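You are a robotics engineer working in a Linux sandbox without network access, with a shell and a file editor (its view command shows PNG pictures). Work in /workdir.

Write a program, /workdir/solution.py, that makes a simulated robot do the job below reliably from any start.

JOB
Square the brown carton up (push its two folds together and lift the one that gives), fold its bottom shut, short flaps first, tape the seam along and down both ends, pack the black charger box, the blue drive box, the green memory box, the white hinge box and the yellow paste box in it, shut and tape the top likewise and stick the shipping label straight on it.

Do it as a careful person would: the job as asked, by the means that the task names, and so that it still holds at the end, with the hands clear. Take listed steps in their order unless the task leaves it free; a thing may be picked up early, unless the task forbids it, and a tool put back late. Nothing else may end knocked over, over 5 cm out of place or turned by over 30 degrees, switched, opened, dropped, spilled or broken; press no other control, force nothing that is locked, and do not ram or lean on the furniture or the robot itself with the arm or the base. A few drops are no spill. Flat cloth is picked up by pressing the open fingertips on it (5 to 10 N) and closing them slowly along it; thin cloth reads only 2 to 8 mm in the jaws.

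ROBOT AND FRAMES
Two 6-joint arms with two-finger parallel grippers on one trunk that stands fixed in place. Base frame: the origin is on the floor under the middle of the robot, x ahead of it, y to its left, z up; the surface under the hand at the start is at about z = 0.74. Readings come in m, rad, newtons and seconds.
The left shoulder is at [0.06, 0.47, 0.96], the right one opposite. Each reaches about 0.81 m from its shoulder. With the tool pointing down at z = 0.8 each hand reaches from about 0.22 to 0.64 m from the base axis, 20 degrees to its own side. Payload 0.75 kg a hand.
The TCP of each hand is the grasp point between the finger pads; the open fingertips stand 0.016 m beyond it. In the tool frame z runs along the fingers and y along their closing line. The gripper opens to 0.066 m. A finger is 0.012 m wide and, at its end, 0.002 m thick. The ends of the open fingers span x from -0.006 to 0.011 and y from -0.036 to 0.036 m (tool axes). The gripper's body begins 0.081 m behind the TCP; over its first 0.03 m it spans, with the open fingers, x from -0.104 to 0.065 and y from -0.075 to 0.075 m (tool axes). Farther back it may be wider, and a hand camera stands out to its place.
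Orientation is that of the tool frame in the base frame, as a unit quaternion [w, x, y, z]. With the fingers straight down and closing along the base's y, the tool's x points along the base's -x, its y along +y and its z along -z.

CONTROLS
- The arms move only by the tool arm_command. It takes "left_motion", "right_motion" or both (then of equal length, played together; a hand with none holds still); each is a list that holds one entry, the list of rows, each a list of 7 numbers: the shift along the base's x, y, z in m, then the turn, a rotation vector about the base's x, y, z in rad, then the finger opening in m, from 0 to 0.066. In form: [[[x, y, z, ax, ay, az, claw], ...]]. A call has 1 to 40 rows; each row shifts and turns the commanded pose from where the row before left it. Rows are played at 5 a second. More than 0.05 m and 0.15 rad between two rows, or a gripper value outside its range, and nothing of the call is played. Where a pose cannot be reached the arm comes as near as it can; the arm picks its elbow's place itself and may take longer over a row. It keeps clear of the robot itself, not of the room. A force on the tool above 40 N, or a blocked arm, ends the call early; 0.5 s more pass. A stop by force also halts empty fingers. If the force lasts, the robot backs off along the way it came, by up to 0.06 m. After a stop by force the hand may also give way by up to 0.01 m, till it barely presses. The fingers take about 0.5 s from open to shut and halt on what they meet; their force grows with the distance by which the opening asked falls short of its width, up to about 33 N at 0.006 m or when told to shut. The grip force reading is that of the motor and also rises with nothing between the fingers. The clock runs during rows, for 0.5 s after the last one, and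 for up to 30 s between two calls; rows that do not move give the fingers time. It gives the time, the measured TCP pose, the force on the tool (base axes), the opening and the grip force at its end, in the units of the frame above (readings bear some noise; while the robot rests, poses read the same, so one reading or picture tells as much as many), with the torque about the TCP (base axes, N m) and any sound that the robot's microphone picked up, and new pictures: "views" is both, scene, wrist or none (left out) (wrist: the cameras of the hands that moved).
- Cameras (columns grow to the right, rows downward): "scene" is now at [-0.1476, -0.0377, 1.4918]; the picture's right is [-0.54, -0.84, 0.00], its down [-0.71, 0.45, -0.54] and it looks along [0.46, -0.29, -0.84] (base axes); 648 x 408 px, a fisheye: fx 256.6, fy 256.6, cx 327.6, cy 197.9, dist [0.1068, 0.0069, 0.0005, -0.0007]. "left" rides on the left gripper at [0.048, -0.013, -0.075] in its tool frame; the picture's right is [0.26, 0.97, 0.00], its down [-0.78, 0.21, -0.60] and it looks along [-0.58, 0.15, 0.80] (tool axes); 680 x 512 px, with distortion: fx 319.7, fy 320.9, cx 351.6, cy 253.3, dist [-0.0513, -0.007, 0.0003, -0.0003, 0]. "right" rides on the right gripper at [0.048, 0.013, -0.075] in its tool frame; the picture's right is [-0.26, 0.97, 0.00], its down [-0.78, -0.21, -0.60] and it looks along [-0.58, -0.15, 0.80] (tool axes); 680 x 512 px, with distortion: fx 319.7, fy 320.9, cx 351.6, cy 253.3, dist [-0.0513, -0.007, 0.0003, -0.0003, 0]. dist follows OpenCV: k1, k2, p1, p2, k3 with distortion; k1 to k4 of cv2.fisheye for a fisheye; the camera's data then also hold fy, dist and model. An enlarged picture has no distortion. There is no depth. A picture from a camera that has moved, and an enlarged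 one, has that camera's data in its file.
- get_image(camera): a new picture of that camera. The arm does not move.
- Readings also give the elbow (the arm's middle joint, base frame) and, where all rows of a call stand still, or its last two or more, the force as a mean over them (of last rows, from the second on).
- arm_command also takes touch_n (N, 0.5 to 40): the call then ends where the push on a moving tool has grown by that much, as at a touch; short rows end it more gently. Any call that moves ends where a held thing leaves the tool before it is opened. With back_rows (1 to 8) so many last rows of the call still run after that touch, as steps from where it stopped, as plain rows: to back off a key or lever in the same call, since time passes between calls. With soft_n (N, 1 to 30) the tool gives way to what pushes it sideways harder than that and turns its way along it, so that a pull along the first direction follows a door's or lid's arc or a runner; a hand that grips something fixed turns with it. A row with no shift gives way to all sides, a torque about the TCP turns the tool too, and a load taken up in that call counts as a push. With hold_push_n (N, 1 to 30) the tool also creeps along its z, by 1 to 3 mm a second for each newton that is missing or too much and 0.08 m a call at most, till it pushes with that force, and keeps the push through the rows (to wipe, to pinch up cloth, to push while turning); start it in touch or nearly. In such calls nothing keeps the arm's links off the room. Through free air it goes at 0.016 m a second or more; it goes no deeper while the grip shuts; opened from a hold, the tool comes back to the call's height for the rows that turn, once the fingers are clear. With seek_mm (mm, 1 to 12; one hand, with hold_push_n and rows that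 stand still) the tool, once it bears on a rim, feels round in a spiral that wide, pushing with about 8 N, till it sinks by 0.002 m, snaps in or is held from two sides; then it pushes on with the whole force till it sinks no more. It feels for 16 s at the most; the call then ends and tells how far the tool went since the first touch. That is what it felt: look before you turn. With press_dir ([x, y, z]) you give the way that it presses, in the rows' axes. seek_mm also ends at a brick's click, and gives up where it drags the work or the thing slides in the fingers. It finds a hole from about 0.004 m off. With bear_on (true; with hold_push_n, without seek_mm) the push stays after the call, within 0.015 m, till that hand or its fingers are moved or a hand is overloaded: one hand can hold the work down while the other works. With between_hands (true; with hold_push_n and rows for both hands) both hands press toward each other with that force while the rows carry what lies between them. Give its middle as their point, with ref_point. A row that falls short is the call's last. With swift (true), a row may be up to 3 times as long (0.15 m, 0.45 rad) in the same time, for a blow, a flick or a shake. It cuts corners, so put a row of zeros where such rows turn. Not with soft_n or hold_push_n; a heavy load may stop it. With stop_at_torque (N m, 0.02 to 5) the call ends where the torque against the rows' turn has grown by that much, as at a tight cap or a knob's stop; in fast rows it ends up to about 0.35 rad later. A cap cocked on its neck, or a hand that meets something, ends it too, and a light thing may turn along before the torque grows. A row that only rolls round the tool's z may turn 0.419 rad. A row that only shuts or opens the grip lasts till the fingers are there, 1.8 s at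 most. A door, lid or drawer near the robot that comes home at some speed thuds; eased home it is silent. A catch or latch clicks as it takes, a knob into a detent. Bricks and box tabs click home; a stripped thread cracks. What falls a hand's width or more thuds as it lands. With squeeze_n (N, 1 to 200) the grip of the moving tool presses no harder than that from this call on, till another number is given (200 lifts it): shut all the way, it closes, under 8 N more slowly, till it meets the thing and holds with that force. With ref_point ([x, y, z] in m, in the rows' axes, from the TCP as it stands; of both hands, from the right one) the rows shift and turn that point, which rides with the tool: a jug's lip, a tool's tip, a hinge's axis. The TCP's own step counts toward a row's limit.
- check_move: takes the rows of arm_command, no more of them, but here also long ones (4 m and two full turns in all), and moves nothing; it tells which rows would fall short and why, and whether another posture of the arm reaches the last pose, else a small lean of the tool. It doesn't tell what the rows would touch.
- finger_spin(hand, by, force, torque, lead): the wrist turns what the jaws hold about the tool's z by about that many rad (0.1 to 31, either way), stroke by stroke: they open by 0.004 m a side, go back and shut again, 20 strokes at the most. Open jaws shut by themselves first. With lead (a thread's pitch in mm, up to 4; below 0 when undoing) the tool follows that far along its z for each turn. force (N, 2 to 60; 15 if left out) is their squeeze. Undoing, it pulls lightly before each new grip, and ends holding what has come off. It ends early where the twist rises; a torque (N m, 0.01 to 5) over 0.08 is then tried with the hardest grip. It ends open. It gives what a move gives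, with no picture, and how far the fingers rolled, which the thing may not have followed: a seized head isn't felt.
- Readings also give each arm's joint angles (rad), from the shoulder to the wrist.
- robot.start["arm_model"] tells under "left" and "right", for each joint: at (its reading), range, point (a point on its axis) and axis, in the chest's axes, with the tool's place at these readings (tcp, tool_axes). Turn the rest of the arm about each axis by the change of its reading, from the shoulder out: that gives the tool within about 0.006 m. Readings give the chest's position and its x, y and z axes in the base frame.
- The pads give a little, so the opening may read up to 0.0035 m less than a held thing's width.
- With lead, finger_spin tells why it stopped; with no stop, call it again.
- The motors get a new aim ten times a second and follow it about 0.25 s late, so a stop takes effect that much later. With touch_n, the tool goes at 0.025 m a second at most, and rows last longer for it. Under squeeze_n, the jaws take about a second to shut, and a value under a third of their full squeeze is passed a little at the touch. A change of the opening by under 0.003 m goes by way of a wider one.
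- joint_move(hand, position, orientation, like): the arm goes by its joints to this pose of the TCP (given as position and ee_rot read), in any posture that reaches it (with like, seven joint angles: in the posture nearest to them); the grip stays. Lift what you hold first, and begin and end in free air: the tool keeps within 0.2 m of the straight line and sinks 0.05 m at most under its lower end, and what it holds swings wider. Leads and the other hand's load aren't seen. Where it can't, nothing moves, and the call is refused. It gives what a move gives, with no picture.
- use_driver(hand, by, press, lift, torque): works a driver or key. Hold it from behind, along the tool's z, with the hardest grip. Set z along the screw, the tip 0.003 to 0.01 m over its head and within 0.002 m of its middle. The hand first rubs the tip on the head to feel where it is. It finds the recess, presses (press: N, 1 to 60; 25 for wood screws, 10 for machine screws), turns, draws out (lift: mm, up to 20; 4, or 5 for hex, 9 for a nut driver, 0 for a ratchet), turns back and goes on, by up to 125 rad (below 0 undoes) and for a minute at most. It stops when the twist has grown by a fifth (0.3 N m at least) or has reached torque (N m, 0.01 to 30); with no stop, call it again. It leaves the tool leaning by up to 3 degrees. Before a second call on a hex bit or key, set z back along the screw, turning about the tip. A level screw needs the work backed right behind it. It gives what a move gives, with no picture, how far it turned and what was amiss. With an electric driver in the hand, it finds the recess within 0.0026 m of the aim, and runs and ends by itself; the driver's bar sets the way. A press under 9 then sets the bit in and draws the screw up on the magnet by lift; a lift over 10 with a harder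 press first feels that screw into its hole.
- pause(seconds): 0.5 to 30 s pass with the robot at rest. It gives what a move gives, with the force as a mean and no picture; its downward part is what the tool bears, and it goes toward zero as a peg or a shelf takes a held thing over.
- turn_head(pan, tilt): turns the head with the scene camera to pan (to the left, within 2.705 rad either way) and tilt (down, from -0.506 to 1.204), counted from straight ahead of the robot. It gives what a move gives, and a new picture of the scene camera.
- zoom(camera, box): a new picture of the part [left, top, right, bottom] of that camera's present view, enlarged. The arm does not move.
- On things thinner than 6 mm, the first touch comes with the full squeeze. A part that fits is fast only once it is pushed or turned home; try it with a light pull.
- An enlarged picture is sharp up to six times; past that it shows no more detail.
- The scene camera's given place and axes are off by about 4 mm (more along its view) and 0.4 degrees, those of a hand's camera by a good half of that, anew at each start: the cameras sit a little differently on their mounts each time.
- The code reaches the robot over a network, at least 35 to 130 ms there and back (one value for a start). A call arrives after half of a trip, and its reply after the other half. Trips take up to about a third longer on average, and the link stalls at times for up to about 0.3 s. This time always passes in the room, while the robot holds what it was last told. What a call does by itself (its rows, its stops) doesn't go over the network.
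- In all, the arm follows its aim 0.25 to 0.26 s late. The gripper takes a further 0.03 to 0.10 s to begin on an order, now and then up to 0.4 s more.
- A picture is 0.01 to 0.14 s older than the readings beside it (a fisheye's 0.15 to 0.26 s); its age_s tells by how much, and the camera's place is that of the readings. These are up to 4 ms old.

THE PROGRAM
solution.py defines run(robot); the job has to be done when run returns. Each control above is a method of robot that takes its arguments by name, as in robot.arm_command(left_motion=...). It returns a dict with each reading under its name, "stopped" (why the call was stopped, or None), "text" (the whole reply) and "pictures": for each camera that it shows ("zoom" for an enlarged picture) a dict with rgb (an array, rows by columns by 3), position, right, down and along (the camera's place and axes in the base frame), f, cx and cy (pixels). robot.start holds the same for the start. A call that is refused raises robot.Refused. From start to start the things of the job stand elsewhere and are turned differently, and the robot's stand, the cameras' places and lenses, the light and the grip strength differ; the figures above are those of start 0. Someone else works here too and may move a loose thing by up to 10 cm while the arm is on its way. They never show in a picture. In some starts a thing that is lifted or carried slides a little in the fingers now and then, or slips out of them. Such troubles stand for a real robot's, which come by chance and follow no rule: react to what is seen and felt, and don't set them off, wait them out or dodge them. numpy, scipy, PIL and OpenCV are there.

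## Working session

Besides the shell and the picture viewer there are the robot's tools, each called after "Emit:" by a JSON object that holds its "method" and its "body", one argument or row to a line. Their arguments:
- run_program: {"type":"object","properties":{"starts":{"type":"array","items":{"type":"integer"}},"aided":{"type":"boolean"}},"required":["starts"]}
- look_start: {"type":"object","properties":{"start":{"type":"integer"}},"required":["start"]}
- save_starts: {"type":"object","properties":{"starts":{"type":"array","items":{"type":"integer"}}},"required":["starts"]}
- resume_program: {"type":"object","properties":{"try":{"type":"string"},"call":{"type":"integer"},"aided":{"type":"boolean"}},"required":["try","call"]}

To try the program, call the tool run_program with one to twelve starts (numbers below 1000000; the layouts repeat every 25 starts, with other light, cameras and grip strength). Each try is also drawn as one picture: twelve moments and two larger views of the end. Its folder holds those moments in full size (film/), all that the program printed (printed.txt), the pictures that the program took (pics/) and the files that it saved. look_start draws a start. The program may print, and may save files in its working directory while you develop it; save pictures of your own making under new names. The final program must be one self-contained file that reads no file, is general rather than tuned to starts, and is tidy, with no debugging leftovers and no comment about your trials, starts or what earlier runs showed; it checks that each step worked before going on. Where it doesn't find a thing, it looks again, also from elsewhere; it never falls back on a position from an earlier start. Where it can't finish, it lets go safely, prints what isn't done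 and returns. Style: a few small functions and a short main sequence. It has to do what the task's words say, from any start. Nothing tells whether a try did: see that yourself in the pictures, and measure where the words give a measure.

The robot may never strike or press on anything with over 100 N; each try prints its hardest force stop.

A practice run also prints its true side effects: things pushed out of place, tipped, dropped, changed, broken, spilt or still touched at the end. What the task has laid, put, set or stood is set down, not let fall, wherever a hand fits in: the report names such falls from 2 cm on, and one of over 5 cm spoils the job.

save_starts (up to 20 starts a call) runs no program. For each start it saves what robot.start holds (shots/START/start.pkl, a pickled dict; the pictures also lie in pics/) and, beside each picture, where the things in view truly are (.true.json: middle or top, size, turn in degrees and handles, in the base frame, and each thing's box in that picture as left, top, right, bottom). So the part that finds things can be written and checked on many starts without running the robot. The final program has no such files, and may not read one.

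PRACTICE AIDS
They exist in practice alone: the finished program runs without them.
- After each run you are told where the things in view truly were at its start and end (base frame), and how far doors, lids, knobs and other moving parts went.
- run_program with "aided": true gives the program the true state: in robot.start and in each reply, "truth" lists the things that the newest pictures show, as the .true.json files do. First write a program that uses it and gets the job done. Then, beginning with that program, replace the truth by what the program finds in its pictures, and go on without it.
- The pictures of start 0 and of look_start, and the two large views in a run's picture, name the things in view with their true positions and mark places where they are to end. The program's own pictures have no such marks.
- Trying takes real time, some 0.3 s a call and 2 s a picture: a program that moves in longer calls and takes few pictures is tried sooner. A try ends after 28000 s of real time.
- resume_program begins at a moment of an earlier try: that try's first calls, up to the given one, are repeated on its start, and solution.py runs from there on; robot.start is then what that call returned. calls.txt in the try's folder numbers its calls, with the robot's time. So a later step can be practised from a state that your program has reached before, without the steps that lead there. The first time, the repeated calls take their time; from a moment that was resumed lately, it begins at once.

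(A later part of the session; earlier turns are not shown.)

```bash
cd /workdir; cat src/10_geometry.py src/20_robot.py
```

```text
import collections
import itertools

import cv2
import numpy as np
from scipy import ndimage, optimize, sparse, spatial
from scipy.spatial.transform import Rotation

cv2.setNumThreads(1)

DEG = np.pi / 180
X, Y, Z = np.eye(3)
TABLE = 0.74
OPEN = 0.066
TIP = 0.016
HANDS = ("left", "right")


class Failed(Exception):
    """A step could not be done."""


# ---------------------------------------------------------------- geometry

def unit(v):
    v = np.asarray(v, float)
    return v / np.linalg.norm(v, axis=-1, keepdims=True)


def turn(vector):
    """Rotation matrix of a rotation vector."""
    return cv2.Rodrigues(np.asarray(vector, float))[0]


def turn_vector(matrix):
    return Rotation.from_matrix(matrix).as_rotvec()


def pose(position=(0, 0, 0), rotation=np.eye(3)):
    result = np.eye(4)
    result[:3, :3], result[:3, 3] = rotation, position
    return result


def inverse(frame):
    return pose(-frame[:3, :3].T @ frame[:3, 3], frame[:3, :3].T)


def place(frame, points):
    """Points given in a frame, in that frame's parent."""
    return np.asarray(points, float) @ frame[:3, :3].T + frame[:3, 3]


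def shifted(frame, shift):
    return pose(frame[:3, 3] + shift, frame[:3, :3])


def turned(frame, vector, about):
    rotation = turn(vector)
    return pose(about + rotation @ (frame[:3, 3] - about), rotation @ frame[:3, :3])


def gap(a, b):
    """Shift and turn that lead from pose a to pose b."""
    return np.r_[b[:3, 3] - a[:3, 3], turn_vector(b[:3, :3] @ a[:3, :3].T)]


def nudged(frame, step):
    return pose(frame[:3, 3] + step[:3], turn(step[3:]) @ frame[:3, :3])


def aim(along, closing):
    """Tool axes with the fingers along one direction, closing as nearly as can be along another."""
    z = unit(along)
    x = unit(np.cross(closing, z))
    return np.c_[x, np.cross(z, x), z]


def heading(angle):
    return np.array([np.cos(angle), np.sin(angle), 0.0])


def bearing(v):
    return np.arctan2(v[1], v[0])


def wrap(angle, period=2 * np.pi):
    return (angle + period / 2) % period - period / 2


def lattice(low, high, counts):
    """Points that fill a box evenly."""
    return np.array(list(itertools.product(*map(np.linspace, low, high, counts))))


def block(centre, half):
    """Corners of a box."""
    return lattice(np.subtract(centre, half), np.add(centre, half), (2, 2, 2))


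class Solid:
    """A box with its frame at its middle."""

    def __init__(self, frame, half):
        self.frame, self.half = frame, np.array(half, float)

    @property
    def middle(self):
        return self.frame[:3, 3]

    @property
    def corners(self):
        return place(self.frame, block(0, self.half))

    def distance(self, points):
        beyond = np.abs(place(inverse(self.frame), points)) - self.half
        return np.linalg.norm(np.maximum(beyond, 0), axis=-1) + np.minimum(beyond.max(-1), 0)


class View:
    """A picture with its lens and its camera's pose."""

    def __init__(self, picture):
        self.rgb = np.ascontiguousarray(picture["rgb"])
        self.model = picture.get("model")
        self.dist = np.array(picture["dist"], float) if self.model else np.zeros(5)
        self.focal = np.array([picture["f"], picture.get("fy", picture["f"])], float)
        self.centre = np.array([picture["cx"], picture["cy"]], float)
        axes = Rotation.from_matrix(np.c_[picture["right"], picture["down"], picture["along"]])
        self.told = pose(picture["position"], axes.as_matrix())
        self.pose = self.told

    @property
    def eye(self):
        return self.pose[:3, 3]

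    def pixels(self, points):
        local = place(inverse(self.pose), points)
        flat = local[..., :2] / np.maximum(local[..., 2:], 1e-3)
        r2, k = (flat ** 2).sum(-1, keepdims=True) + 1e-12, self.dist
        if self.model == "fisheye":
            a = np.arctan(np.sqrt(r2))
            flat = flat * a * (1 + k[0] * a ** 2 + k[1] * a ** 4 + k[2] * a ** 6 + k[3] * a ** 8) / np.sqrt(r2)
        else:
            r2 = np.minimum(r2, 3.0)
            flat = flat * (1 + k[0] * r2 + k[1] * r2 ** 2)
        return flat * self.focal + self.centre

    def slopes(self, pixels):
        """Undistorted picture coordinates at unit depth."""
        flat = ((np.asarray(pixels, float) - self.centre) / self.focal).reshape(-1, 1, 2)
        undo = cv2.fisheye.undistortPoints if self.model == "fisheye" else cv2.undistortPoints
        return undo(flat, np.eye(3), self.dist).reshape(np.shape(pixels))

    def rays(self, pixels):
        flat = self.slopes(pixels)
        return unit(np.concatenate([flat, np.ones_like(flat[..., :1])], -1) @ self.pose[:3, :3].T)

    def at_height(self, pixels, height):
        rays = self.rays(pixels)
        return self.eye + rays * (height - self.eye[2]) / rays[..., 2:]

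    def shows(self, points, margin=2):
        pixels = self.pixels(points)
        inside = (pixels > margin) & (pixels < np.array(self.rgb.shape[1::-1]) - 1 - margin)
        return inside.all(-1) & (place(inverse(self.pose), points)[..., 2] > 0.02)

    def sample(self, points, image=None):
        """The picture's values at a two-dimensional array of points."""
        pixels = self.pixels(points).astype(np.float32)
        return cv2.remap(self.rgb if image is None else image, pixels, None, cv2.INTER_LINEAR)


# ---------------------------------------------------------------- arms and cameras

JOINTS = [0, 1, 3, 4, 5, 6]
UPPER_ARM, FOREARM, HAND = np.array([0.0595, 0, 0.3]), 0.3, 0.2
LINK_MASSES = (0.8, 0.6, 0.9)
# Spread of an arm's errors: joint offsets, sag of shoulder and elbow, then the camera's seat.
ARM_ERRORS = np.r_[np.array([1.5, 1.5, 1.5, 3, 3, 3, 0.2, 0.2, 1.0]) * DEG, [0.0025] * 3, [0.25 * DEG] * 3]
HEAD_ERRORS = np.r_[0.003, 0.003, 0.005, [0.35 * DEG] * 3]
# How far a joint gives per N m, and how far friction holds it back, idle and per N m.
GIVE = np.array([14.5, 3.0, 2.7, 11.0, 8.0, 25.0]) / 1000
DRAG = np.array([[4.2, 2.0, 5.8, 1.8, 1.2, 4.5], [0.0, 1.5, 0.6, 0.0, 0.0, 0.0]]) / 1000
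# Points on the gripper's rail, its two cameras, its motor and one finger, in the tool frame.
GRIPPER = np.vstack([lattice([-0.03, -0.075, -0.11], [0.03, 0.075, -0.081], (3, 7, 2)),
                     lattice([0.03, -0.03, -0.10], [0.065, 0.03, -0.062], (2, 3, 2)),
                     lattice([-0.104, -0.025, -0.135], [-0.05, 0.025, -0.081], (3, 2, 2)),
                     lattice([-0.03, -0.035, -0.19], [0.03, 0.035, -0.135], (2, 2, 3))])
FINGER = np.vstack([lattice([-w, 0, z], [w, t, z], (2, 2, 1)) for w, t, z in
                    ((0.006, 0.002, TIP), (0.011, 0.006, 0), (0.018, 0.011, -0.02), (0.025, 0.018, -0.05))])

Aim = collections.namedtuple("Aim", "pose opening push", defaults=(None, None, None))


class Arm:
    """One arm's kinematics, its calibration and what it was last told."""

    def __init__(self, name, start):
        model = start["arm_model"][name]
        self.name = name
        self.side = 1 if name == "left" else -1
        self.limits = np.array(model["range"])[JOINTS].T
        self.shoulder = np.array(model["point"][1]) + start["chest position"]
        self.errors = np.zeros(len(ARM_ERRORS))
        self.read(start)
        self.opening, self.push, self.load, self.carried = OPEN, np.zeros(3), (0.0, np.zeros(3)), np.zeros((0, 3))
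        self.command, self.goal, self.plan, self.trend = self.reading, self.pose, self.joints, np.zeros(6)

    def read(self, reply):
        w, x, y, z = reply[self.name + "_ee_rot"]
        self.reading = pose(reply[self.name + "_position"], Rotation.from_quat([x, y, z, w]).as_matrix())
        self.joints = self.solve(self.reading, np.array(reply[self.name + "_joint angles"])[JOINTS])[0]
        self.width = reply[self.name + "_width"]
        self.force = np.array(reply[self.name + "_force"])

    def chain(self, joints):
        """Tool pose, and each joint's point and axis, at these angles."""
        roll = -self.side * Z
        rotation, point, points, axes = np.eye(3), self.shoulder, [], []
        for axis, angle, link in zip((roll, Y, Y, roll, Y, roll), joints, (0 * Z, UPPER_ARM, FOREARM * Z, 0 * Z, 0 * Z, HAND * Z)):
            points.append(point)
            axes.append(rotation @ axis)
            rotation = rotation @ turn(axis * angle)
            point = point + rotation @ link
        return pose(point, rotation), np.array(points), np.array(axes)

    def solve(self, target, near):
        """The joint angles for a tool pose that are nearest to the given ones, and how much reach is to spare."""
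        wrist = place(target, -HAND * Z) - self.shoulder
        upper, offset = np.linalg.norm(UPPER_ARM), np.arctan2(UPPER_ARM[0], UPPER_ARM[2])
        spare = upper + FOREARM - np.linalg.norm(wrist)
        bend = np.arccos(np.clip((wrist @ wrist - upper ** 2 - FOREARM ** 2) / (2 * upper * FOREARM), -1, 1))
        lean = np.arctan2(np.hypot(*wrist[:2]), wrist[2]) - np.arctan2(FOREARM * np.sin(bend), upper + FOREARM * np.cos(bend))
        rest = (turn(Z * bearing(wrist)) @ turn(Y * (lean + bend))).T @ target[:3, :3]
        joints = np.array([-self.side * bearing(wrist), lean - offset, bend + offset, -self.side * bearing(rest[:, 2]),
                           np.arccos(np.clip(rest[2, 2], -1, 1)), -self.side * np.arctan2(rest[2, 1], -rest[2, 0])])
        steps = wrap(np.array([joints, flipped(joints)]) - near)
        return near + steps[np.argmin(np.linalg.norm(steps, axis=1))], spare

    def weight(self, joints):
        """The torque of the arm's own weight on each joint."""
        tool, points, axes = self.chain(joints)
        centres = [points[1:3].mean(0), points[2:4].mean(0), place(tool, -0.11 * Z)]
        return sum(-9.81 * mass * (axes[:, 0] * (centre - points)[:, 1] - axes[:, 1] * (centre - points)[:, 0])
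                   * (np.arange(6) <= last) for mass, centre, last in zip(LINK_MASSES, centres, (1, 2, 5)))

    def twist(self, joints, errors):
        """How far each joint truly stands from its reading."""
        weight = self.weight(joints)
        return errors[:6] + [0, errors[6] * (weight[1] - 6) + errors[8] * joints[1], errors[7] * (weight[2] - 3), 0, 0, 0]

    def true_pose(self, joints, errors=None):
        return self.chain(joints + self.twist(joints, self.errors if errors is None else errors))[0]

    @property
    def pose(self):
        return self.true_pose(self.joints)

    def camera_pose(self, view, errors):
        return self.true_pose(view.joints, errors) @ view.seat @ pose(errors[9:12], turn(errors[12:]))

    def posture(self, target, near):
        """The joint readings with which the tool truly is at the target, and how much reach is to spare."""
        actual, spare = self.solve(target, near + self.errors[:6])
        return actual - self.twist(actual - self.errors[:6], self.errors), spare

    def route(self, poses):
        """The posture in which to begin a run through these poses, and the run's least margin in rad."""
        first, runs = wrap(self.posture(poses[0], self.plan)[0]), []
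        for begin in (first, wrap(flipped(first))):
            joints, margin = begin, 0.3
            for target in poses:
                before, (joints, spare) = joints, self.posture(target, joints)
                margin = min(margin, 15 * spare - 0.1, 0.9 - np.abs(joints - before).max(),
                             (joints - self.limits[0]).min(), (self.limits[1] - joints).min())
            runs.append((margin - 0.01 * np.abs(begin - self.plan).max(), begin))
        return max(runs, key=lambda run: run[0])[::-1]

    def hand_points(self, opening):
        finger = FINGER + opening / 2 * Y
        return np.vstack([GRIPPER, finger, finger * [1, -1, 1], self.carried])

    def outline(self, joints):
        """Points on the hand and along the links, and the radius about each."""
        tool, points, _ = self.chain(joints + self.errors[:6])
        links = np.vstack([np.linspace(points[1], points[2], 6)[2:], np.linspace(points[2], points[3], 7)[1:]])
        hand = place(tool, self.hand_points(self.opening))
        return np.vstack([links, hand]), np.r_[np.full(len(links), 0.04), np.zeros(len(hand))]

    def row(self, aim):
        """The next row toward an aim, allowing for calibration, sag, friction and the wanted push."""
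        joints, _ = self.posture(aim.pose, self.plan)
        self.trend = np.clip(self.trend + (joints - self.plan) / 0.002, -1, 1)
        tool, points, axes = self.chain(joints)
        torque = self.weight(joints)
        for force, point in ((-self.load[0] * Z, self.load[1]), (-aim.push, TIP * Z)):
            torque += (axes * np.cross(place(tool, point) - points, force)).sum(1)
        lead = self.trend * (DRAG[0] + DRAG[1] * np.abs(torque)) - GIVE * torque
        step = gap(self.command, self.chain(joints + lead)[0])
        step /= max(1, np.linalg.norm(step[:3]) / 0.049, np.linalg.norm(step[3:]) / 0.148)
        self.command, self.plan = nudged(self.command, step), joints
        self.goal, self.opening, self.push = aim
        return np.r_[step, np.clip(aim.opening, 0, OPEN)].tolist()


def flipped(joints):
    """The other posture of the wrist that gives the same tool pose."""
    return joints * [1, 1, 1, 1, -1, 1] + [0, 0, 0, np.pi, 0, np.pi]


class Rig:
    """The robot, moved and read in true coordinates, and the solids that it knows of."""

    def __init__(self, robot):
        self.robot = robot
        self.left, self.right = (Arm(name, robot.start) for name in HANDS)
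        self.arms = (self.left, self.right)
        self.head_errors = np.zeros(6)
        self.reply = robot.start
        self.world = {"table": Solid(pose([0.6, 0, TABLE - 0.05]), [0.5, 1.5, 0.05]),
                      "trunk": Solid(pose([-0.1, 0, 0.6]), [0.275, 0.65, 0.24]),
                      "mast": Solid(pose([-0.25, 0, 1.2]), [0.12, 0.12, 0.5])}

    def call(self, control, **arguments):
        self.reply = getattr(self.robot, control)(**arguments)
        if "left_position" in self.reply:
            for arm in self.arms:
                arm.read(self.reply)
        return self.reply

    def move(self, paths, speed=0.2, spin=0.6, rest=1, **options):
        """Play {arm: [pose or Aim, ...]} together; tell why it fell short, if it did."""
        tracks = {arm: [Aim(arm.goal, arm.opening, arm.push)] for arm in paths}
        for stage in zip(*paths.values()):
            ends = [end if isinstance(end, Aim) else Aim(end) for end in stage]
            begins = [track[-1] for track in tracks.values()]
            ends = [Aim(*(old if new is None else new for old, new in zip(*pair))) for pair in zip(begins, ends)]
            gaps = [gap(begin.pose, end.pose) for begin, end in zip(begins, ends)]
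            seconds = max(max(np.linalg.norm(g[:3]) / speed, np.linalg.norm(g[3:]) / spin,
                              np.linalg.norm(end.push - begin.push) / 15) for g, begin, end in zip(gaps, begins, ends))
            count = max(1, int(np.ceil(5 * seconds - 0.05)))
            for track, begin, end, g in zip(tracks.values(), begins, ends, gaps):
                track += [Aim(nudged(begin.pose, g * s), *(a + (b - a) * s for a, b in zip(begin[1:], end[1:])))
                          for s in np.arange(1, count + 1) / count]
        tracks = {arm: track[1:] + track[-1:] * rest for arm, track in tracks.items()}
        total = len(next(iter(tracks.values())))
        for part in np.array_split(np.arange(total), -(-total // 40)):
            motions = {arm.name + "_motion": [[arm.row(track[k]) for k in part]] for arm, track in tracks.items()}
            reply = self.call("arm_command", **motions, **options)
            if reply["stopped"] or "out of reach" in reply["text"]:
                for arm in paths:
                    self.sync(arm)
                return reply["stopped"] or "out of reach"
        return None

    def sync(self, arm):
        """Tell the arm to stay where it is, so that the robot's commanded pose is the one kept here."""
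        arm.command, arm.plan, arm.trend = arm.reading, arm.joints, np.zeros(6)
        arm.row(Aim(arm.pose, arm.opening, np.zeros(3)))
        x, y, z, w = Rotation.from_matrix(arm.command[:3, :3]).as_quat()
        self.call("joint_move", hand=arm.name, position=arm.command[:3, 3].tolist(), orientation=[w, x, y, z],
                  like=np.insert(arm.joints, 2, 0).tolist())

    def grip(self, arm, opening, **options):
        return self.move({arm: [Aim(opening=opening)]}, rest=2, **options)

    def room(self, points, ignore=()):
        """How far each point is from the nearest solid."""
        return np.min([solid.distance(points) for name, solid in self.world.items() if name not in ignore], axis=0)

    def clearance(self, arm, postures):
        """How far the arm keeps from all solids and from the other arm in each of these postures."""
        other = self.right if arm is self.left else self.left
        outlines = [arm.outline(joints) for joints in postures]
        points, radii = np.array([outline[0] for outline in outlines]), outlines[0][1]
        apart = spatial.cKDTree(other.outline(other.plan)[0]).query(points)[0] - 0.04
        return (np.minimum(self.room(points), apart) - radii).min(1)

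    def find_way(self, arm, goal):
        """Postures that lead to the goal clear of everything, by way of one or two others if need be."""
        chance, best = np.random.default_rng(0), (-np.inf, None)
        wanted = min(0.025, *self.clearance(arm, [arm.plan, goal]) - 0.003)
        for trial in range(300):
            shares = np.sort(chance.random(0 if trial == 0 else 1 + trial % 2))
            spread = min(1, 0.15 + trial / 100) * np.array([0.5, 0.4, 0.4, 0.6, 0.5, 0.5])
            stops = [np.clip(arm.plan + (goal - arm.plan) * share + spread * (chance.normal(size=6) - Y[[0, 1, 0, 0, 0, 0]]),
                             arm.limits[0] + 0.1, arm.limits[1] - 0.1) for share in shares]
            if stops and self.clearance(arm, stops).min() < 0.03:
                continue
            way = np.vstack([np.linspace(a, b, 2 + int(np.abs(b - a).max() / 0.08))[1:]
                             for a, b in zip([arm.plan] + stops, stops + [goal])])
            best = max(best, (self.clearance(arm, way).min(), way), key=lambda entry: entry[0])
            if best[0] >= wanted:
                break
        note("way", arm.name, trial, best[0], wanted, goal)
        if best[0] < wanted - 0.015:
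            raise Failed(f"the {arm.name} arm finds no clear way")
        return best[1]

    def travel(self, arm, goal, opening=None):
        """Bring the arm through free air to a posture."""
        way = [Aim(arm.true_pose(joints), opening) for joints in self.find_way(arm, goal)]
        trouble = self.move({arm: thinned(way, arm.goal)}, speed=0.24, spin=0.72)
        if trouble:
            raise Failed(f"the {arm.name} arm was held up on its way: {trouble}")

    def approach(self, arm, poses, opening=None):
        """Go to the first of these poses in a posture from which all of them can be reached."""
        joints, margin = arm.route(poses)
        note("route", arm.name, margin)
        if margin < 0:
            raise Failed(f"the {arm.name} arm cannot reach its work")
        self.travel(arm, joints, opening)

    def look(self, arm):
        """A picture of a hand's camera, at its true pose."""
        view = View(self.call("get_image", camera=arm.name)["pictures"][arm.name])
        view.arm, view.joints, view.seat = arm, arm.joints, inverse(arm.reading) @ view.told
        view.pose = arm.camera_pose(view, arm.errors)
        return view

    def turn_head(self, pan, tilt):
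        self.overview = View(self.call("turn_head", pan=pan, tilt=tilt)["pictures"]["scene"])
        return self.overview

    def survey(self, points):
        """An enlarged picture of the head's camera that holds these points, at its true pose."""
        pixels = self.overview.pixels(points).reshape(-1, 2)
        middle, half = (pixels.max(0) + pixels.min(0)) / 2, np.ptp(pixels, axis=0).max() / 2
        size = np.array(self.overview.rgb.shape[1::-1])
        box = np.r_[np.maximum(middle - half, 0), np.minimum(middle + half, size)]
        view = View(self.call("zoom", camera="scene", box=[int(v) for v in box])["pictures"]["zoom"])
        view.arm = None
        view.pose = view.told @ pose(self.head_errors[:3], turn(self.head_errors[3:]))
        return view


def thinned(aims, begin):
    """Those of a path's aims that lie about a row apart."""
    kept = []
    for aim, following in zip(aims, aims[1:]):
        step = gap(kept[-1].pose if kept else begin, following.pose)
        if np.linalg.norm(step[:3]) > 0.048 or np.linalg.norm(step[3:]) > 0.144:
            kept.append(aim)
    return kept + aims[-1:]
```

```bash
cd /workdir; cat src/30_calibrate.py dev/harness.py dev/build.py dev/dry.py dev/dv.py dev/last.sh
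```

```text
# ---------------------------------------------------------------- calibration

PARKED = np.array([-0.1, -0.35, 1.75, 0.0, 1.55, -0.1])
LOOKOUTS = np.array([[0.94, -0.2, 1.97, -0.29, 0.85, 0.66], [0.89, -0.19, 2.4, -1.22, 0.74, 0.26],
                     [1.12, 0.06, 1.59, -0.66, 1.46, -0.99], [0.84, 0.7, 0.89, -0.47, 1.7, 0.22],
                     [0.9, 0.3, 1.4, 0.1, 1.0, 1.4], [0.53, -0.06, 2.3, 1.15, 0.55, -0.34],
                     [-0.25, -0.06, 2.25, 0.99, 1.17, -1.14], [-0.45, -0.54, 2.31, 0.84, 1.6, -0.82]])


def joint_path(arm, joints, steps=8):
    """Poses that lead the arm straight through its joint space to these angles."""
    return [arm.true_pose(q) for q in np.linspace(arm.plan, joints, steps + 1)[1:]]


def park(rig, *arms):
    for arm in arms:
        rig.travel(arm, PARKED)


def find_tracks(views):
    """Marks seen in several pictures: rows of (mark, picture), their slopes, and the marks' rough places."""
    sift, found = cv2.SIFT_create(nfeatures=900, contrastThreshold=0.02), []
    for view in views:
        grey = cv2.cvtColor(view.rgb, cv2.COLOR_RGB2GRAY)
        keys, codes = sift.detectAndCompute(grey, None)
        pixels = np.array([key.pt for key in keys]) - 0.25
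        found.append((view.slopes(pixels), view.rays(pixels), np.sqrt(codes / codes.sum(1, keepdims=True))))
    first = np.cumsum([0] + [len(f[0]) for f in found])
    links = []
    for i, j in itertools.combinations(range(len(views)), 2):
        if not (views[i].arm or views[j].arm):
            continue
        distance = 2 - 2 * found[i][2] @ found[j][2].T
        nearest = np.partition(distance, 1, axis=1)
        a = np.flatnonzero(nearest[:, 0] < 0.55 * nearest[:, 1])
        b = distance[a].argmin(1)
        normal = unit(np.cross(found[i][1][a], views[j].eye - views[i].eye))
        likely = np.abs((normal * found[j][1][b]).sum(1)) < 0.2
        likely &= np.linalg.norm(found[i][0][a] - found[j][0][b], axis=1) > 0.01
        a, b = a[likely], b[likely]
        if len(a) >= 12:
            _, good = cv2.findEssentialMat(found[i][0][a], found[j][0][b], np.eye(3), cv2.RANSAC, 0.99, 0.003, 300)
            if good is not None and good.sum() >= 10:
                links += list(np.c_[a + first[i], b + first[j]][good.ravel() > 0])
    graph = sparse.coo_matrix((np.ones(len(links)), np.transpose(links)), shape=(first[-1],) * 2)
    groups = sparse.csgraph.connected_components(graph, directed=False)[1]
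    owner = np.repeat(np.arange(len(views)), np.diff(first))
    slopes, rays = (np.vstack([f[k] for f in found]) for k in (0, 1))
    eyes = np.array([view.eye for view in views])
    rows, marks = [], []
    for group in np.flatnonzero(np.bincount(groups) >= 3):
        keys = np.flatnonzero(groups == group)
        across = np.eye(3) - rays[keys, :, None] * rays[keys, None, :]
        mark = np.linalg.lstsq(across.sum(0), np.einsum("nij,nj->i", across, eyes[owner[keys]]), rcond=None)[0]
        if len(set(owner[keys])) == len(keys) and 0.15 < mark[0] < 1 and 0.65 < mark[2] < 1.1:
            rows += [(len(marks), owner[key], key) for key in keys]
            marks.append(mark)
    rows = np.array(rows)
    return rows[:, :2], slopes[rows[:, 2]], np.array(marks)


def camera_poses(rig, views, errors):
    left, right, head = np.split(errors, [len(ARM_ERRORS), 2 * len(ARM_ERRORS)])
    return np.array([v.arm.camera_pose(v, left if v.arm.side > 0 else right) if v.arm
                     else v.told @ pose(head[:3], turn(head[3:])) for v in views])


def adjust_bundle(rig, views):
    """The errors of both arms and the head that make all pictures agree, and the share of marks that fit."""
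    rows, slopes, marks = find_tracks(views)
    mark, owner = rows.T
    spread = np.r_[ARM_ERRORS, ARM_ERRORS, HEAD_ERRORS]
    focal = np.array([min(view.focal[0], 600) for view in views])[owner, None]
    errors = np.zeros(len(spread))
    for count, tolerance in enumerate(np.r_[np.geomspace(30, 0.6, 10), [0.6] * 4]):
        cameras = camera_poses(rig, views, errors * spread)
        if count % 5 == 0:
            pull = np.array([[gap(a, b) / 0.01 for a, b in zip(cameras, camera_poses(rig, views, (errors + step) * spread))]
                             for step in 0.01 * np.eye(len(spread))]).transpose(1, 2, 0)
        offset, axes = marks[mark] - cameras[owner, :3, 3], cameras[owner, :3, :3]
        local = np.einsum("nij,ni->nj", axes, offset)
        miss = (local[:, :2] / local[:, 2:] - slopes) * focal
        weight = 1 / np.sqrt(1 + (miss ** 2).sum(1, keepdims=True) / tolerance ** 2)
        lens = np.concatenate([np.tile(np.eye(2), (len(mark), 1, 1)), -(local[:, :2] / local[:, 2:])[:, :, None]], 2)
        by_mark = lens @ axes.transpose(0, 2, 1) * (weight * focal / local[:, 2:])[:, :, None]
        by_error = np.concatenate([-by_mark, np.cross(by_mark, offset[:, None])], 2) @ pull[owner]
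        both = np.concatenate([by_mark, by_error, (miss * weight)[:, :, None]], 2)
        sums = np.zeros((len(marks), 3, both.shape[2]))
        np.add.at(sums, mark, by_mark.transpose(0, 2, 1) @ both)
        solved = np.linalg.solve(sums[:, :, :3] + 10 * np.eye(3), sums[:, :, 3:])
        flat = both[:, :, 3:].reshape(2 * len(mark), -1)
        system = flat.T @ flat - np.einsum("nij,nik->jk", sums[:, :, 3:], solved)
        step = -np.linalg.solve(system[:-1, :-1] + np.eye(len(spread)), system[:-1, -1] + errors)
        errors += step
        marks -= solved[:, :, -1] + solved[:, :, :-1] @ step
    fits = np.linalg.norm(miss, axis=1) < 1.5
    note("bundle", len(marks), np.bincount(owner[fits], minlength=len(views)), np.median(np.linalg.norm(miss, axis=1)), errors,
         np.sqrt(np.diag(np.linalg.inv(system[:-1, :-1] + np.eye(len(spread))))))
    return errors * spread, fits.mean()


def calibrate(rig):
    """Learn how far the arms and the head truly stand from their readings."""
    rig.move({arm: [shifted(arm.goal, max(0, 1.0 - arm.goal[2, 3]) * Z)] for arm in rig.arms})
    for arm in rig.arms:
        rig.sync(arm)
    views = []
    for left, right in zip(LOOKOUTS[::-1], LOOKOUTS):
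        rig.move({rig.left: joint_path(rig.left, left), rig.right: joint_path(rig.right, right)},
                 speed=0.24, spin=0.7, rest=3)
        views += [rig.look(arm) for arm in rig.arms]
    rig.move({arm: joint_path(arm, PARKED) for arm in rig.arms}, speed=0.24, spin=0.7)
    rig.turn_head(-0.1, 0.85)
    views += [rig.survey(block([x, y, 0.8], [0.1, 0.15, 0.06])) for x, y in
              ((0.7, -0.25), (0.7, 0.05), (0.65, 0.4), (0.45, 0.3), (0.48, 0.05))]
    keep("calibration", views)
    errors, share = adjust_bundle(rig, views)
    if share < 0.6:
        raise Failed("the cameras' pictures do not agree")
    rig.left.errors, rig.right.errors, rig.head_errors = np.split(errors, [len(ARM_ERRORS), 2 * len(ARM_ERRORS)])
    for arm in rig.arms:
        arm.goal = arm.true_pose(arm.plan)
# ======== development harness ========
import re, pickle, os, sys, time, traceback
np.set_printoptions(precision=3, suppress=True, linewidth=200)
_LOG = None
_RIG = None
def note(*a):
    global _LOG
    if _LOG is None: _LOG = open('log.txt', 'a')
    print('[%s]' % (getattr(_RIG, 'calls', '-')), *[round(x, 4) if isinstance(x, float) else x for x in a], file=_LOG, flush=True)
def keep(name, what):
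    pickle.dump(freeze(what), open('%03d_%s.pkl' % (getattr(_RIG, 'calls', 0), name), 'wb'))
def freeze(o):
    import io
    class P(pickle.Pickler):
        def reducer_override(self, x):
            if isinstance(x, type) and x.__module__ == Rig.__module__: return (eval, ('__import__("builtins")._CLS[%r]' % x.__name__,))
            return NotImplemented
    b = io.BytesIO(); P(b).dump(o); return b.getvalue()
def thaw(path):
    import builtins
    builtins._CLS = globals()
    return pickle.loads(pickle.load(open(path, 'rb')))
_call = Rig.call
def _traced(self, control, **k):
    global _RIG
    _RIG = self
    r = _call(self, control, **k)
    self.calls = getattr(self, 'calls', 0) + 1
    if control in ('arm_command', 'pause', 'joint_move'):
        s = ''
        with open('raw.pkl','ab') as f: pickle.dump([(self.calls,a.name,a.command,a.reading,a.joints,a.force,r[a.name+'_wrist_torque'],r['stopped'],list(k)) for a in self.arms],f)
        for a in self.arms:
            if control != 'arm_command' or a.name + '_motion' in k:
                g = gap(a.goal, a.pose)
                s += ' %s p%s e%s r%.1f F%s w%.1f %s' % (a.name[0].upper(), np.round(a.pose[:3, 3], 3), np.round(g[:3] * 1000).astype(int), np.linalg.norm(g[3:]) / DEG, np.round(a.force).astype(int), a.width * 1000, np.round(a.joints, 1) if control!='arm_command' or len(k[a.name+'_motion'][0])>14 else '')
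        note('t%.0f' % r['t'], s, {x: y for x, y in k.items() if 'motion' not in x and control!='joint_move'} or '', *[l.replace('the force on the tool changed by as much as was asked','touch').replace('; the commanded pose now lies on the row\'s line, as far along as the tool got','')[:200] for l in r['text'].split('\n') if not re.match(r'(t:|left_|right_|chest|head|left joints|right joints|stops so far)',l)])
    if r.get('truth'): self.truth = {**getattr(self, 'truth', {}), **{t['name']: t for t in r['truth']}}; self.fresh = {t['name']: t for t in r['truth']}
    return r
Rig.call = _traced
def checkpoint(rig, name=''):
    robot, reply = rig.robot, rig.reply
    rig.robot = rig.reply = None
    pickle.dump(freeze(rig), open('ck_%d.pkl' % rig.calls, 'wb'))
    rig.robot, rig.reply = robot, reply
    note('CHECKPOINT', name, rig.calls)
    if name: print('ck', name, rig.calls)
def restore(robot, run=None, call=None):
    """state of the earlier try whose readings match the resumed start"""
    global _RIG
    import glob
    rig = thaw('/workdir/runs/%s/ck_%d.pkl' % (run, call))
    rig.robot, rig.reply = robot, robot.start
    _RIG = rig
    return rig
def angles(rig):
    return {''.join(w[0] for w in k[13:].split()): int(t['now']) for k, t in getattr(rig, 'fresh', {}).items() if 'now' in t}
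def snap(rig, name, points=None, arm=None):
    v = rig.look(arm) if arm else rig.survey(points)
    cv2.imwrite('s%03d_%s.png' % (rig.calls, name), v.rgb[:, :, ::-1])
    c = getattr(rig, 'fresh', {}).get('brown carton')
    note('snap', name, c and (c['centre'], c['yaw'], c['tilt'], c['size']), angles(rig))
    keep(name, v)
    return v

def tip(p,ax): return pose(np.array(p)-TIP*ax[:,2],ax)
def pad(p,ax,side,opening=OPEN):
    """TCP pose that puts the pad's tip of the finger on the tool's side*y at p"""
    return pose(np.array(p)-TIP*ax[:,2]-side*opening/2*ax[:,1],ax)

def seat(arm):
    s=-arm.side
    return pose([0.048,0.013*s,-0.075],Rotation.from_matrix(np.c_[[-0.26*s,0.97,0],[-0.78,-0.21*s,-0.6],[-0.58,-0.15*s,0.8]]).as_matrix())
def viewpose(arm,target,dist,axes):
    """TCP pose with these axes whose camera has the target in the picture's middle-top"""
    c=seat(arm); d=unit(c[:3,2]-0.15*c[:3,1])
    return pose(np.array(target)-axes@(c[:3,3]+dist*d),axes)
def wz(rig,arm,name,pts,v=None):
    v=v or rig.look(arm); u=v.pixels(np.array(pts)).reshape(-1,2); m=(u.max(0)+u.min(0))/2; h=np.ptp(u,axis=0).max()/2
    z=View(rig.call('zoom',camera=arm.name,box=[int(max(0,m[0]-h)),int(max(0,m[1]-h)),int(min(680,m[0]+h)),int(min(512,m[1]+h))])['pictures']['zoom'])
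    z.pose=v.pose@inverse(v.told)@z.told
    cv2.imwrite('s%03d_%s.png'%(rig.calls,name),z.rgb[:,:,::-1]); keep(name,z); return z

def gunpose(roller,h,a):
    """frame at the roller's middle; surface below; tool heading h"""
    d=np.cross(Z,h); x=-Z*np.cos(a*DEG)+d*np.sin(a*DEG)
    return pose(roller,np.c_[x,np.cross(-h,x),-h])
def gunlines():
    """outlines in the roller's frame"""
    t=np.linspace(0,2*np.pi,40); C=lambda x,y,r,z: np.c_[x+r*np.cos(t),y+r*np.sin(t),0*t+z]
    H=lambda z: np.array([[-.291,.025,z],[-.161,.025,z],[-.161,.047,z],[-.291,.047,z],[-.291,.025,z]])
    return [C(0,0,.0125,.024),C(0,0,.0125,-.024),C(-.104,.061,.055,.024),C(-.104,.061,.055,-.024),C(-.104,.061,.037,.024),H(.017),H(-.017),np.array([[-.011,.026,.025],[-.011,.026,-.025]])]

def gunsnap(rig,name,pts,arm=None):
    v=wz(rig,arm,name,pts) if arm else snap(rig,name,pts)
    g=rig.fresh.get('red tape gun'); note('gun',g and (g['centre'],g['yaw'],g['tilt'],g['handles']),[k for k in rig.fresh if 'tape' in k])
    return v
HALF=np.array([0.1235,0.0935,0.05])
def truebox(rig):
    """carton frame from truth: x to the left wall, z to the top, y to the back wall"""
    t=rig.truth; c=np.array(t['brown carton']['centre']); f=rig.fresh
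    for k in ('left wall','right wall','back wall'):
        if 'brown carton '+k in f: z=-unit(f['brown carton '+k]['axis']); break
    else: z=None
    for k,s in (('front bottom flap',1),('back bottom flap',-1),('front top flap',-1),('back top flap',1)):
        if 'brown carton '+k in f: x=s*unit(f['brown carton '+k]['axis']); break
    else: x=None
    y=unit(np.cross(z,x)); x=np.cross(y,z)
    w=[f['brown carton '+k]['now'] for k in ('left wall','right wall') if 'brown carton '+k in f]+[180-f['brown carton back wall']['now'] for k in [0] if 'brown carton back wall' in f]
    a=np.mean(w)*DEG
    B=pose(c+0.00175*y+0.09*(y*np.sin(a)-x*np.cos(a)),np.c_[x,y,z]); note('box',B[:3,3],x,z,a/DEG)
    return B,a
def clasp(arm,box,back,lean,spot,clear,shear=0):
    n=-arm.side*turn(Z*shear)@X; b=turn(Z*shear)@np.array(back,float)
    z=n*np.cos(lean)-b*np.sin(lean); x=-b*np.cos(lean)-n*np.sin(lean)
    p=arm.side*HALF[0]*X+turn(Z*shear)@np.array(spot,float)-n*clear
    return box@tip(p,np.c_[x,np.cross(z,x),z])

def trueworld(rig):
    for k,t in rig.truth.items():
        if k.endswith(' box') or k=='label feeder': rig.world[k]=Solid(pose(t['centre'],turn(Z*t['yaw']*DEG)),np.array(t['size'])/2)
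        if k=='red tape gun':
            G=pose(np.r_[t['centre'][:2],TABLE],turn(Z*t['yaw']*DEG)); rig.G=G
            rig.world['roll']=Solid(G@pose([0.05,0,0.03]),[0.1,0.065,0.03]); rig.world['handle']=Solid(G@pose([-0.087,-0.016,0.023]),[0.065,0.012,0.023])

def trueflat(rig):
    t=rig.truth['brown carton']; return pose(np.r_[t['centre'][:2],TABLE],turn(Z*(t['yaw']+90)*DEG))
def truths(rig,robot):
    rig.truth={**{t['name']:t for t in robot.start.get('truth',[])},**getattr(rig,'truth',{})}
def upbox(rig):
    """level frame on top of the standing carton (at long flap hinge height), y along the long axis to the left"""
    B,a=truebox(rig); y=unit(B[:3,0]*[1,1,0]); y=y*np.sign(y[1]+1e-3)
    return pose(B[:3,3]+0.0505*Z,np.c_[np.cross(y,Z),y,Z])
def truegun(rig,guess):
    """frame at the roller's middle from truth; guess = its rough pose"""
    g=getattr(rig,'fresh',{}).get('red tape gun')
    if not g: note('no gun truth'); return guess
    c=np.array(g['centre']); h=np.array(g['handles'][0])-c
    def res(v):
        M=turn(v)@guess[:3,:3]; w=np.hypot(*M[:2,0])
        return np.r_[(M@[-0.093,-0.017,0]-h)/0.001,(np.arccos(M[2,2])/DEG-g['tilt'])/0.5,w*wrap(bearing(M[:,0])-g['yaw']*DEG)/DEG/0.5,v/0.2]
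    s=optimize.least_squares(res,np.zeros(3)); M=turn(s.x)@guess[:3,:3]
    out=pose(c+M@[0.139,-0.052,0],M); note('truegun',gap(guess,out)[:3]*1000,gap(guess,out)[3:]/DEG,s.fun[:5]); return out
#!/usr/bin/env python3
"""build.py [exp.py] : concatenates src (+ harness + experiment) into solution.py"""
import sys,glob
s=''.join(open(f).read() for f in sorted(glob.glob('/workdir/src/*.py')))
open('/workdir/dev/core.py','w').write(s)
if len(sys.argv)>1:
    s+='\n\n'+open('/workdir/dev/harness.py').read()+'\n\n'+open(sys.argv[1]).read()
compile(s,'solution.py','exec')
open('/workdir/solution.py','w').write(s)
#!/usr/bin/env python3
"""dry run of solution.py (dev build that begins with restore): kinematics only; prints margins and clearances"""
import sys,os,types
os.makedirs('/workdir/tmp/dry',exist_ok=True); os.chdir('/workdir/tmp/dry')
g={'__name__':'sol'}; exec(compile(open('/workdir/solution.py').read(),'solution.py','exec'),g); globals().update({k:v for k,v in g.items() if not k.startswith('__')})
def patch(g,verbose=True):
    np=g['np']; Rig=g['Rig']; Arm=g['Arm']; worst={}
    row=Arm.row
    def myrow(self,aim):
        before=self.plan; r=row(self,aim); q,sp=self.posture(aim.pose,self.plan); rig=g['_RIG']
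        m=min(15*sp-0.1,(q-self.limits[0]).min(),(self.limits[1]-q).min(),0.9-np.abs(q-before).max())
        pts,rad=self.outline(q); d=min((float((s.distance(pts)-rad).min()),n) for n,s in rig.world.items() if n not in ('carton',))
        w=worst.setdefault(self.name,[9,(9,'')]); w[0]=min(w[0],m); w[1]=min(w[1],d); return r
    Arm.row=myrow
    def call(self,control,**k):
        g['_RIG']=self; self.calls=getattr(self,'calls',0)+1
        for a in self.arms: a.joints=a.plan; a.reading=a.command; a.width=a.opening
        if worst:
            oa,ob=(a.outline(a.plan) for a in self.arms); ap=(np.linalg.norm(oa[0][:,None]-ob[0][None],axis=2)-oa[1][:,None]-ob[1][None]).min()
            bad=any(w[0]<0.03 or w[1][0]<0.005 for w in worst.values()) or ap<0.02
            if bad or '-v' in sys.argv: print(self.calls,{n[0]:'m%.2f c%.3f %s'%(w[0],*w[1]) for n,w in worst.items()},'apart %.3f'%ap)
        worst.clear(); return {'stopped':None,'text':''}
    Rig.call=call
    for n in ('snap','wz','gunsnap','keep','checkpoint'): g[n]=lambda *a,**k:None
    Rig.look=Rig.survey=lambda *a,**k:None
    g['note']=lambda *a: print(*[round(x,3) if isinstance(x,float) else x for x in a]) if '-v' in sys.argv or (a and isinstance(a[0],str) and a[0]=='route' and a[2]<0.05) else None
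patch(g); g['run'](types.SimpleNamespace(start={})); print('dry ok')
"""offline helpers: from dv import *"""
import sys,glob,json,pickle,builtins,os,types
_src=open('/workdir/dev/core.py').read()+open('/workdir/dev/harness.py').read()
exec(compile(_src,'core','exec'),globals())
def note(*a): print(*[round(x,4) if isinstance(x,float) else x for x in a])
def keep(*a): pass
def ld(pat):
    f=sorted(glob.glob('/workdir/runs/'+pat)); return thaw(f[-1])
def draw(v,pts,col=(255,0,255),im=None,closed=True):
    im=v.rgb.copy() if im is None else im
    cv2.polylines(im,[np.round(v.pixels(np.array(pts))*16).astype(np.int32)],closed,col,1,cv2.LINE_AA,4); return im
def save(name,im,sc=1): cv2.imwrite('/workdir/tmp/%s.png'%name,cv2.resize(im,None,fx=sc,fy=sc,interpolation=cv2.INTER_CUBIC if sc>=1 else cv2.INTER_AREA)[...,::-1] if im.ndim==3 else cv2.resize(im,None,fx=sc,fy=sc))
def tile(ims,cols):
    H=max(i.shape[0] for i in ims); W=max(i.shape[1] for i in ims); M=np.zeros((-(-len(ims)//cols)*H,cols*W,3),np.uint8)
    for k,i in enumerate(ims): M[k//cols*H:k//cols*H+i.shape[0],k%cols*W:k%cols*W+i.shape[1]]=i if i.ndim==3 else i[...,None]
    return M
def truth0(i):
    d={}
    for c in ['scene','left','right']:
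        for t in json.load(open(f'/workdir/shots/{i%25}/pics/000_{c}.true.json'))['things']: d[t['name']]=t
    return d
def topface(t):
    return place(pose(t['centre'],turn(Z*t['yaw']*DEG)),np.array([[1,1,1],[1,-1,1],[-1,-1,1],[-1,1,1]])*np.array(t['size'])/2)
def tri(obs):
    A=np.zeros((3,3)); b=np.zeros(3)
    for v,u in obs:
        r=v.rays(np.array(u,float)); M=np.eye(3)-np.outer(r,r); A+=M; b+=M@v.eye
    p=np.linalg.solve(A,b); return p,[float(np.round(np.linalg.norm(v.pixels(p)-u),1)) for v,u in obs]
def ortho(v,F,xr,yr,z,res=0.0005):
    xs=np.arange(*xr,res); ys=np.arange(yr[1],yr[0],-res)
    return v.sample(place(F,np.stack([*np.meshgrid(xs,ys),np.full((len(ys),len(xs)),z)],-1)))
#!/bin/bash
# last.sh [cols scale] : log and montage of snaps of the newest run
cd /workdir; d=$(ls -d runs/* | tail -1); echo $d
grep -v CHECKPOINT $d/log.txt | cut -c1-${W:-230} | tail -n ${N:-40}
rm -f tmp/a.png; ls $d/s[0-9]*.png >/dev/null 2>&1 && dev/mont.py tmp/a.png ${1:-3} ${2:-0.7} $d/s[0-9]*.png
```

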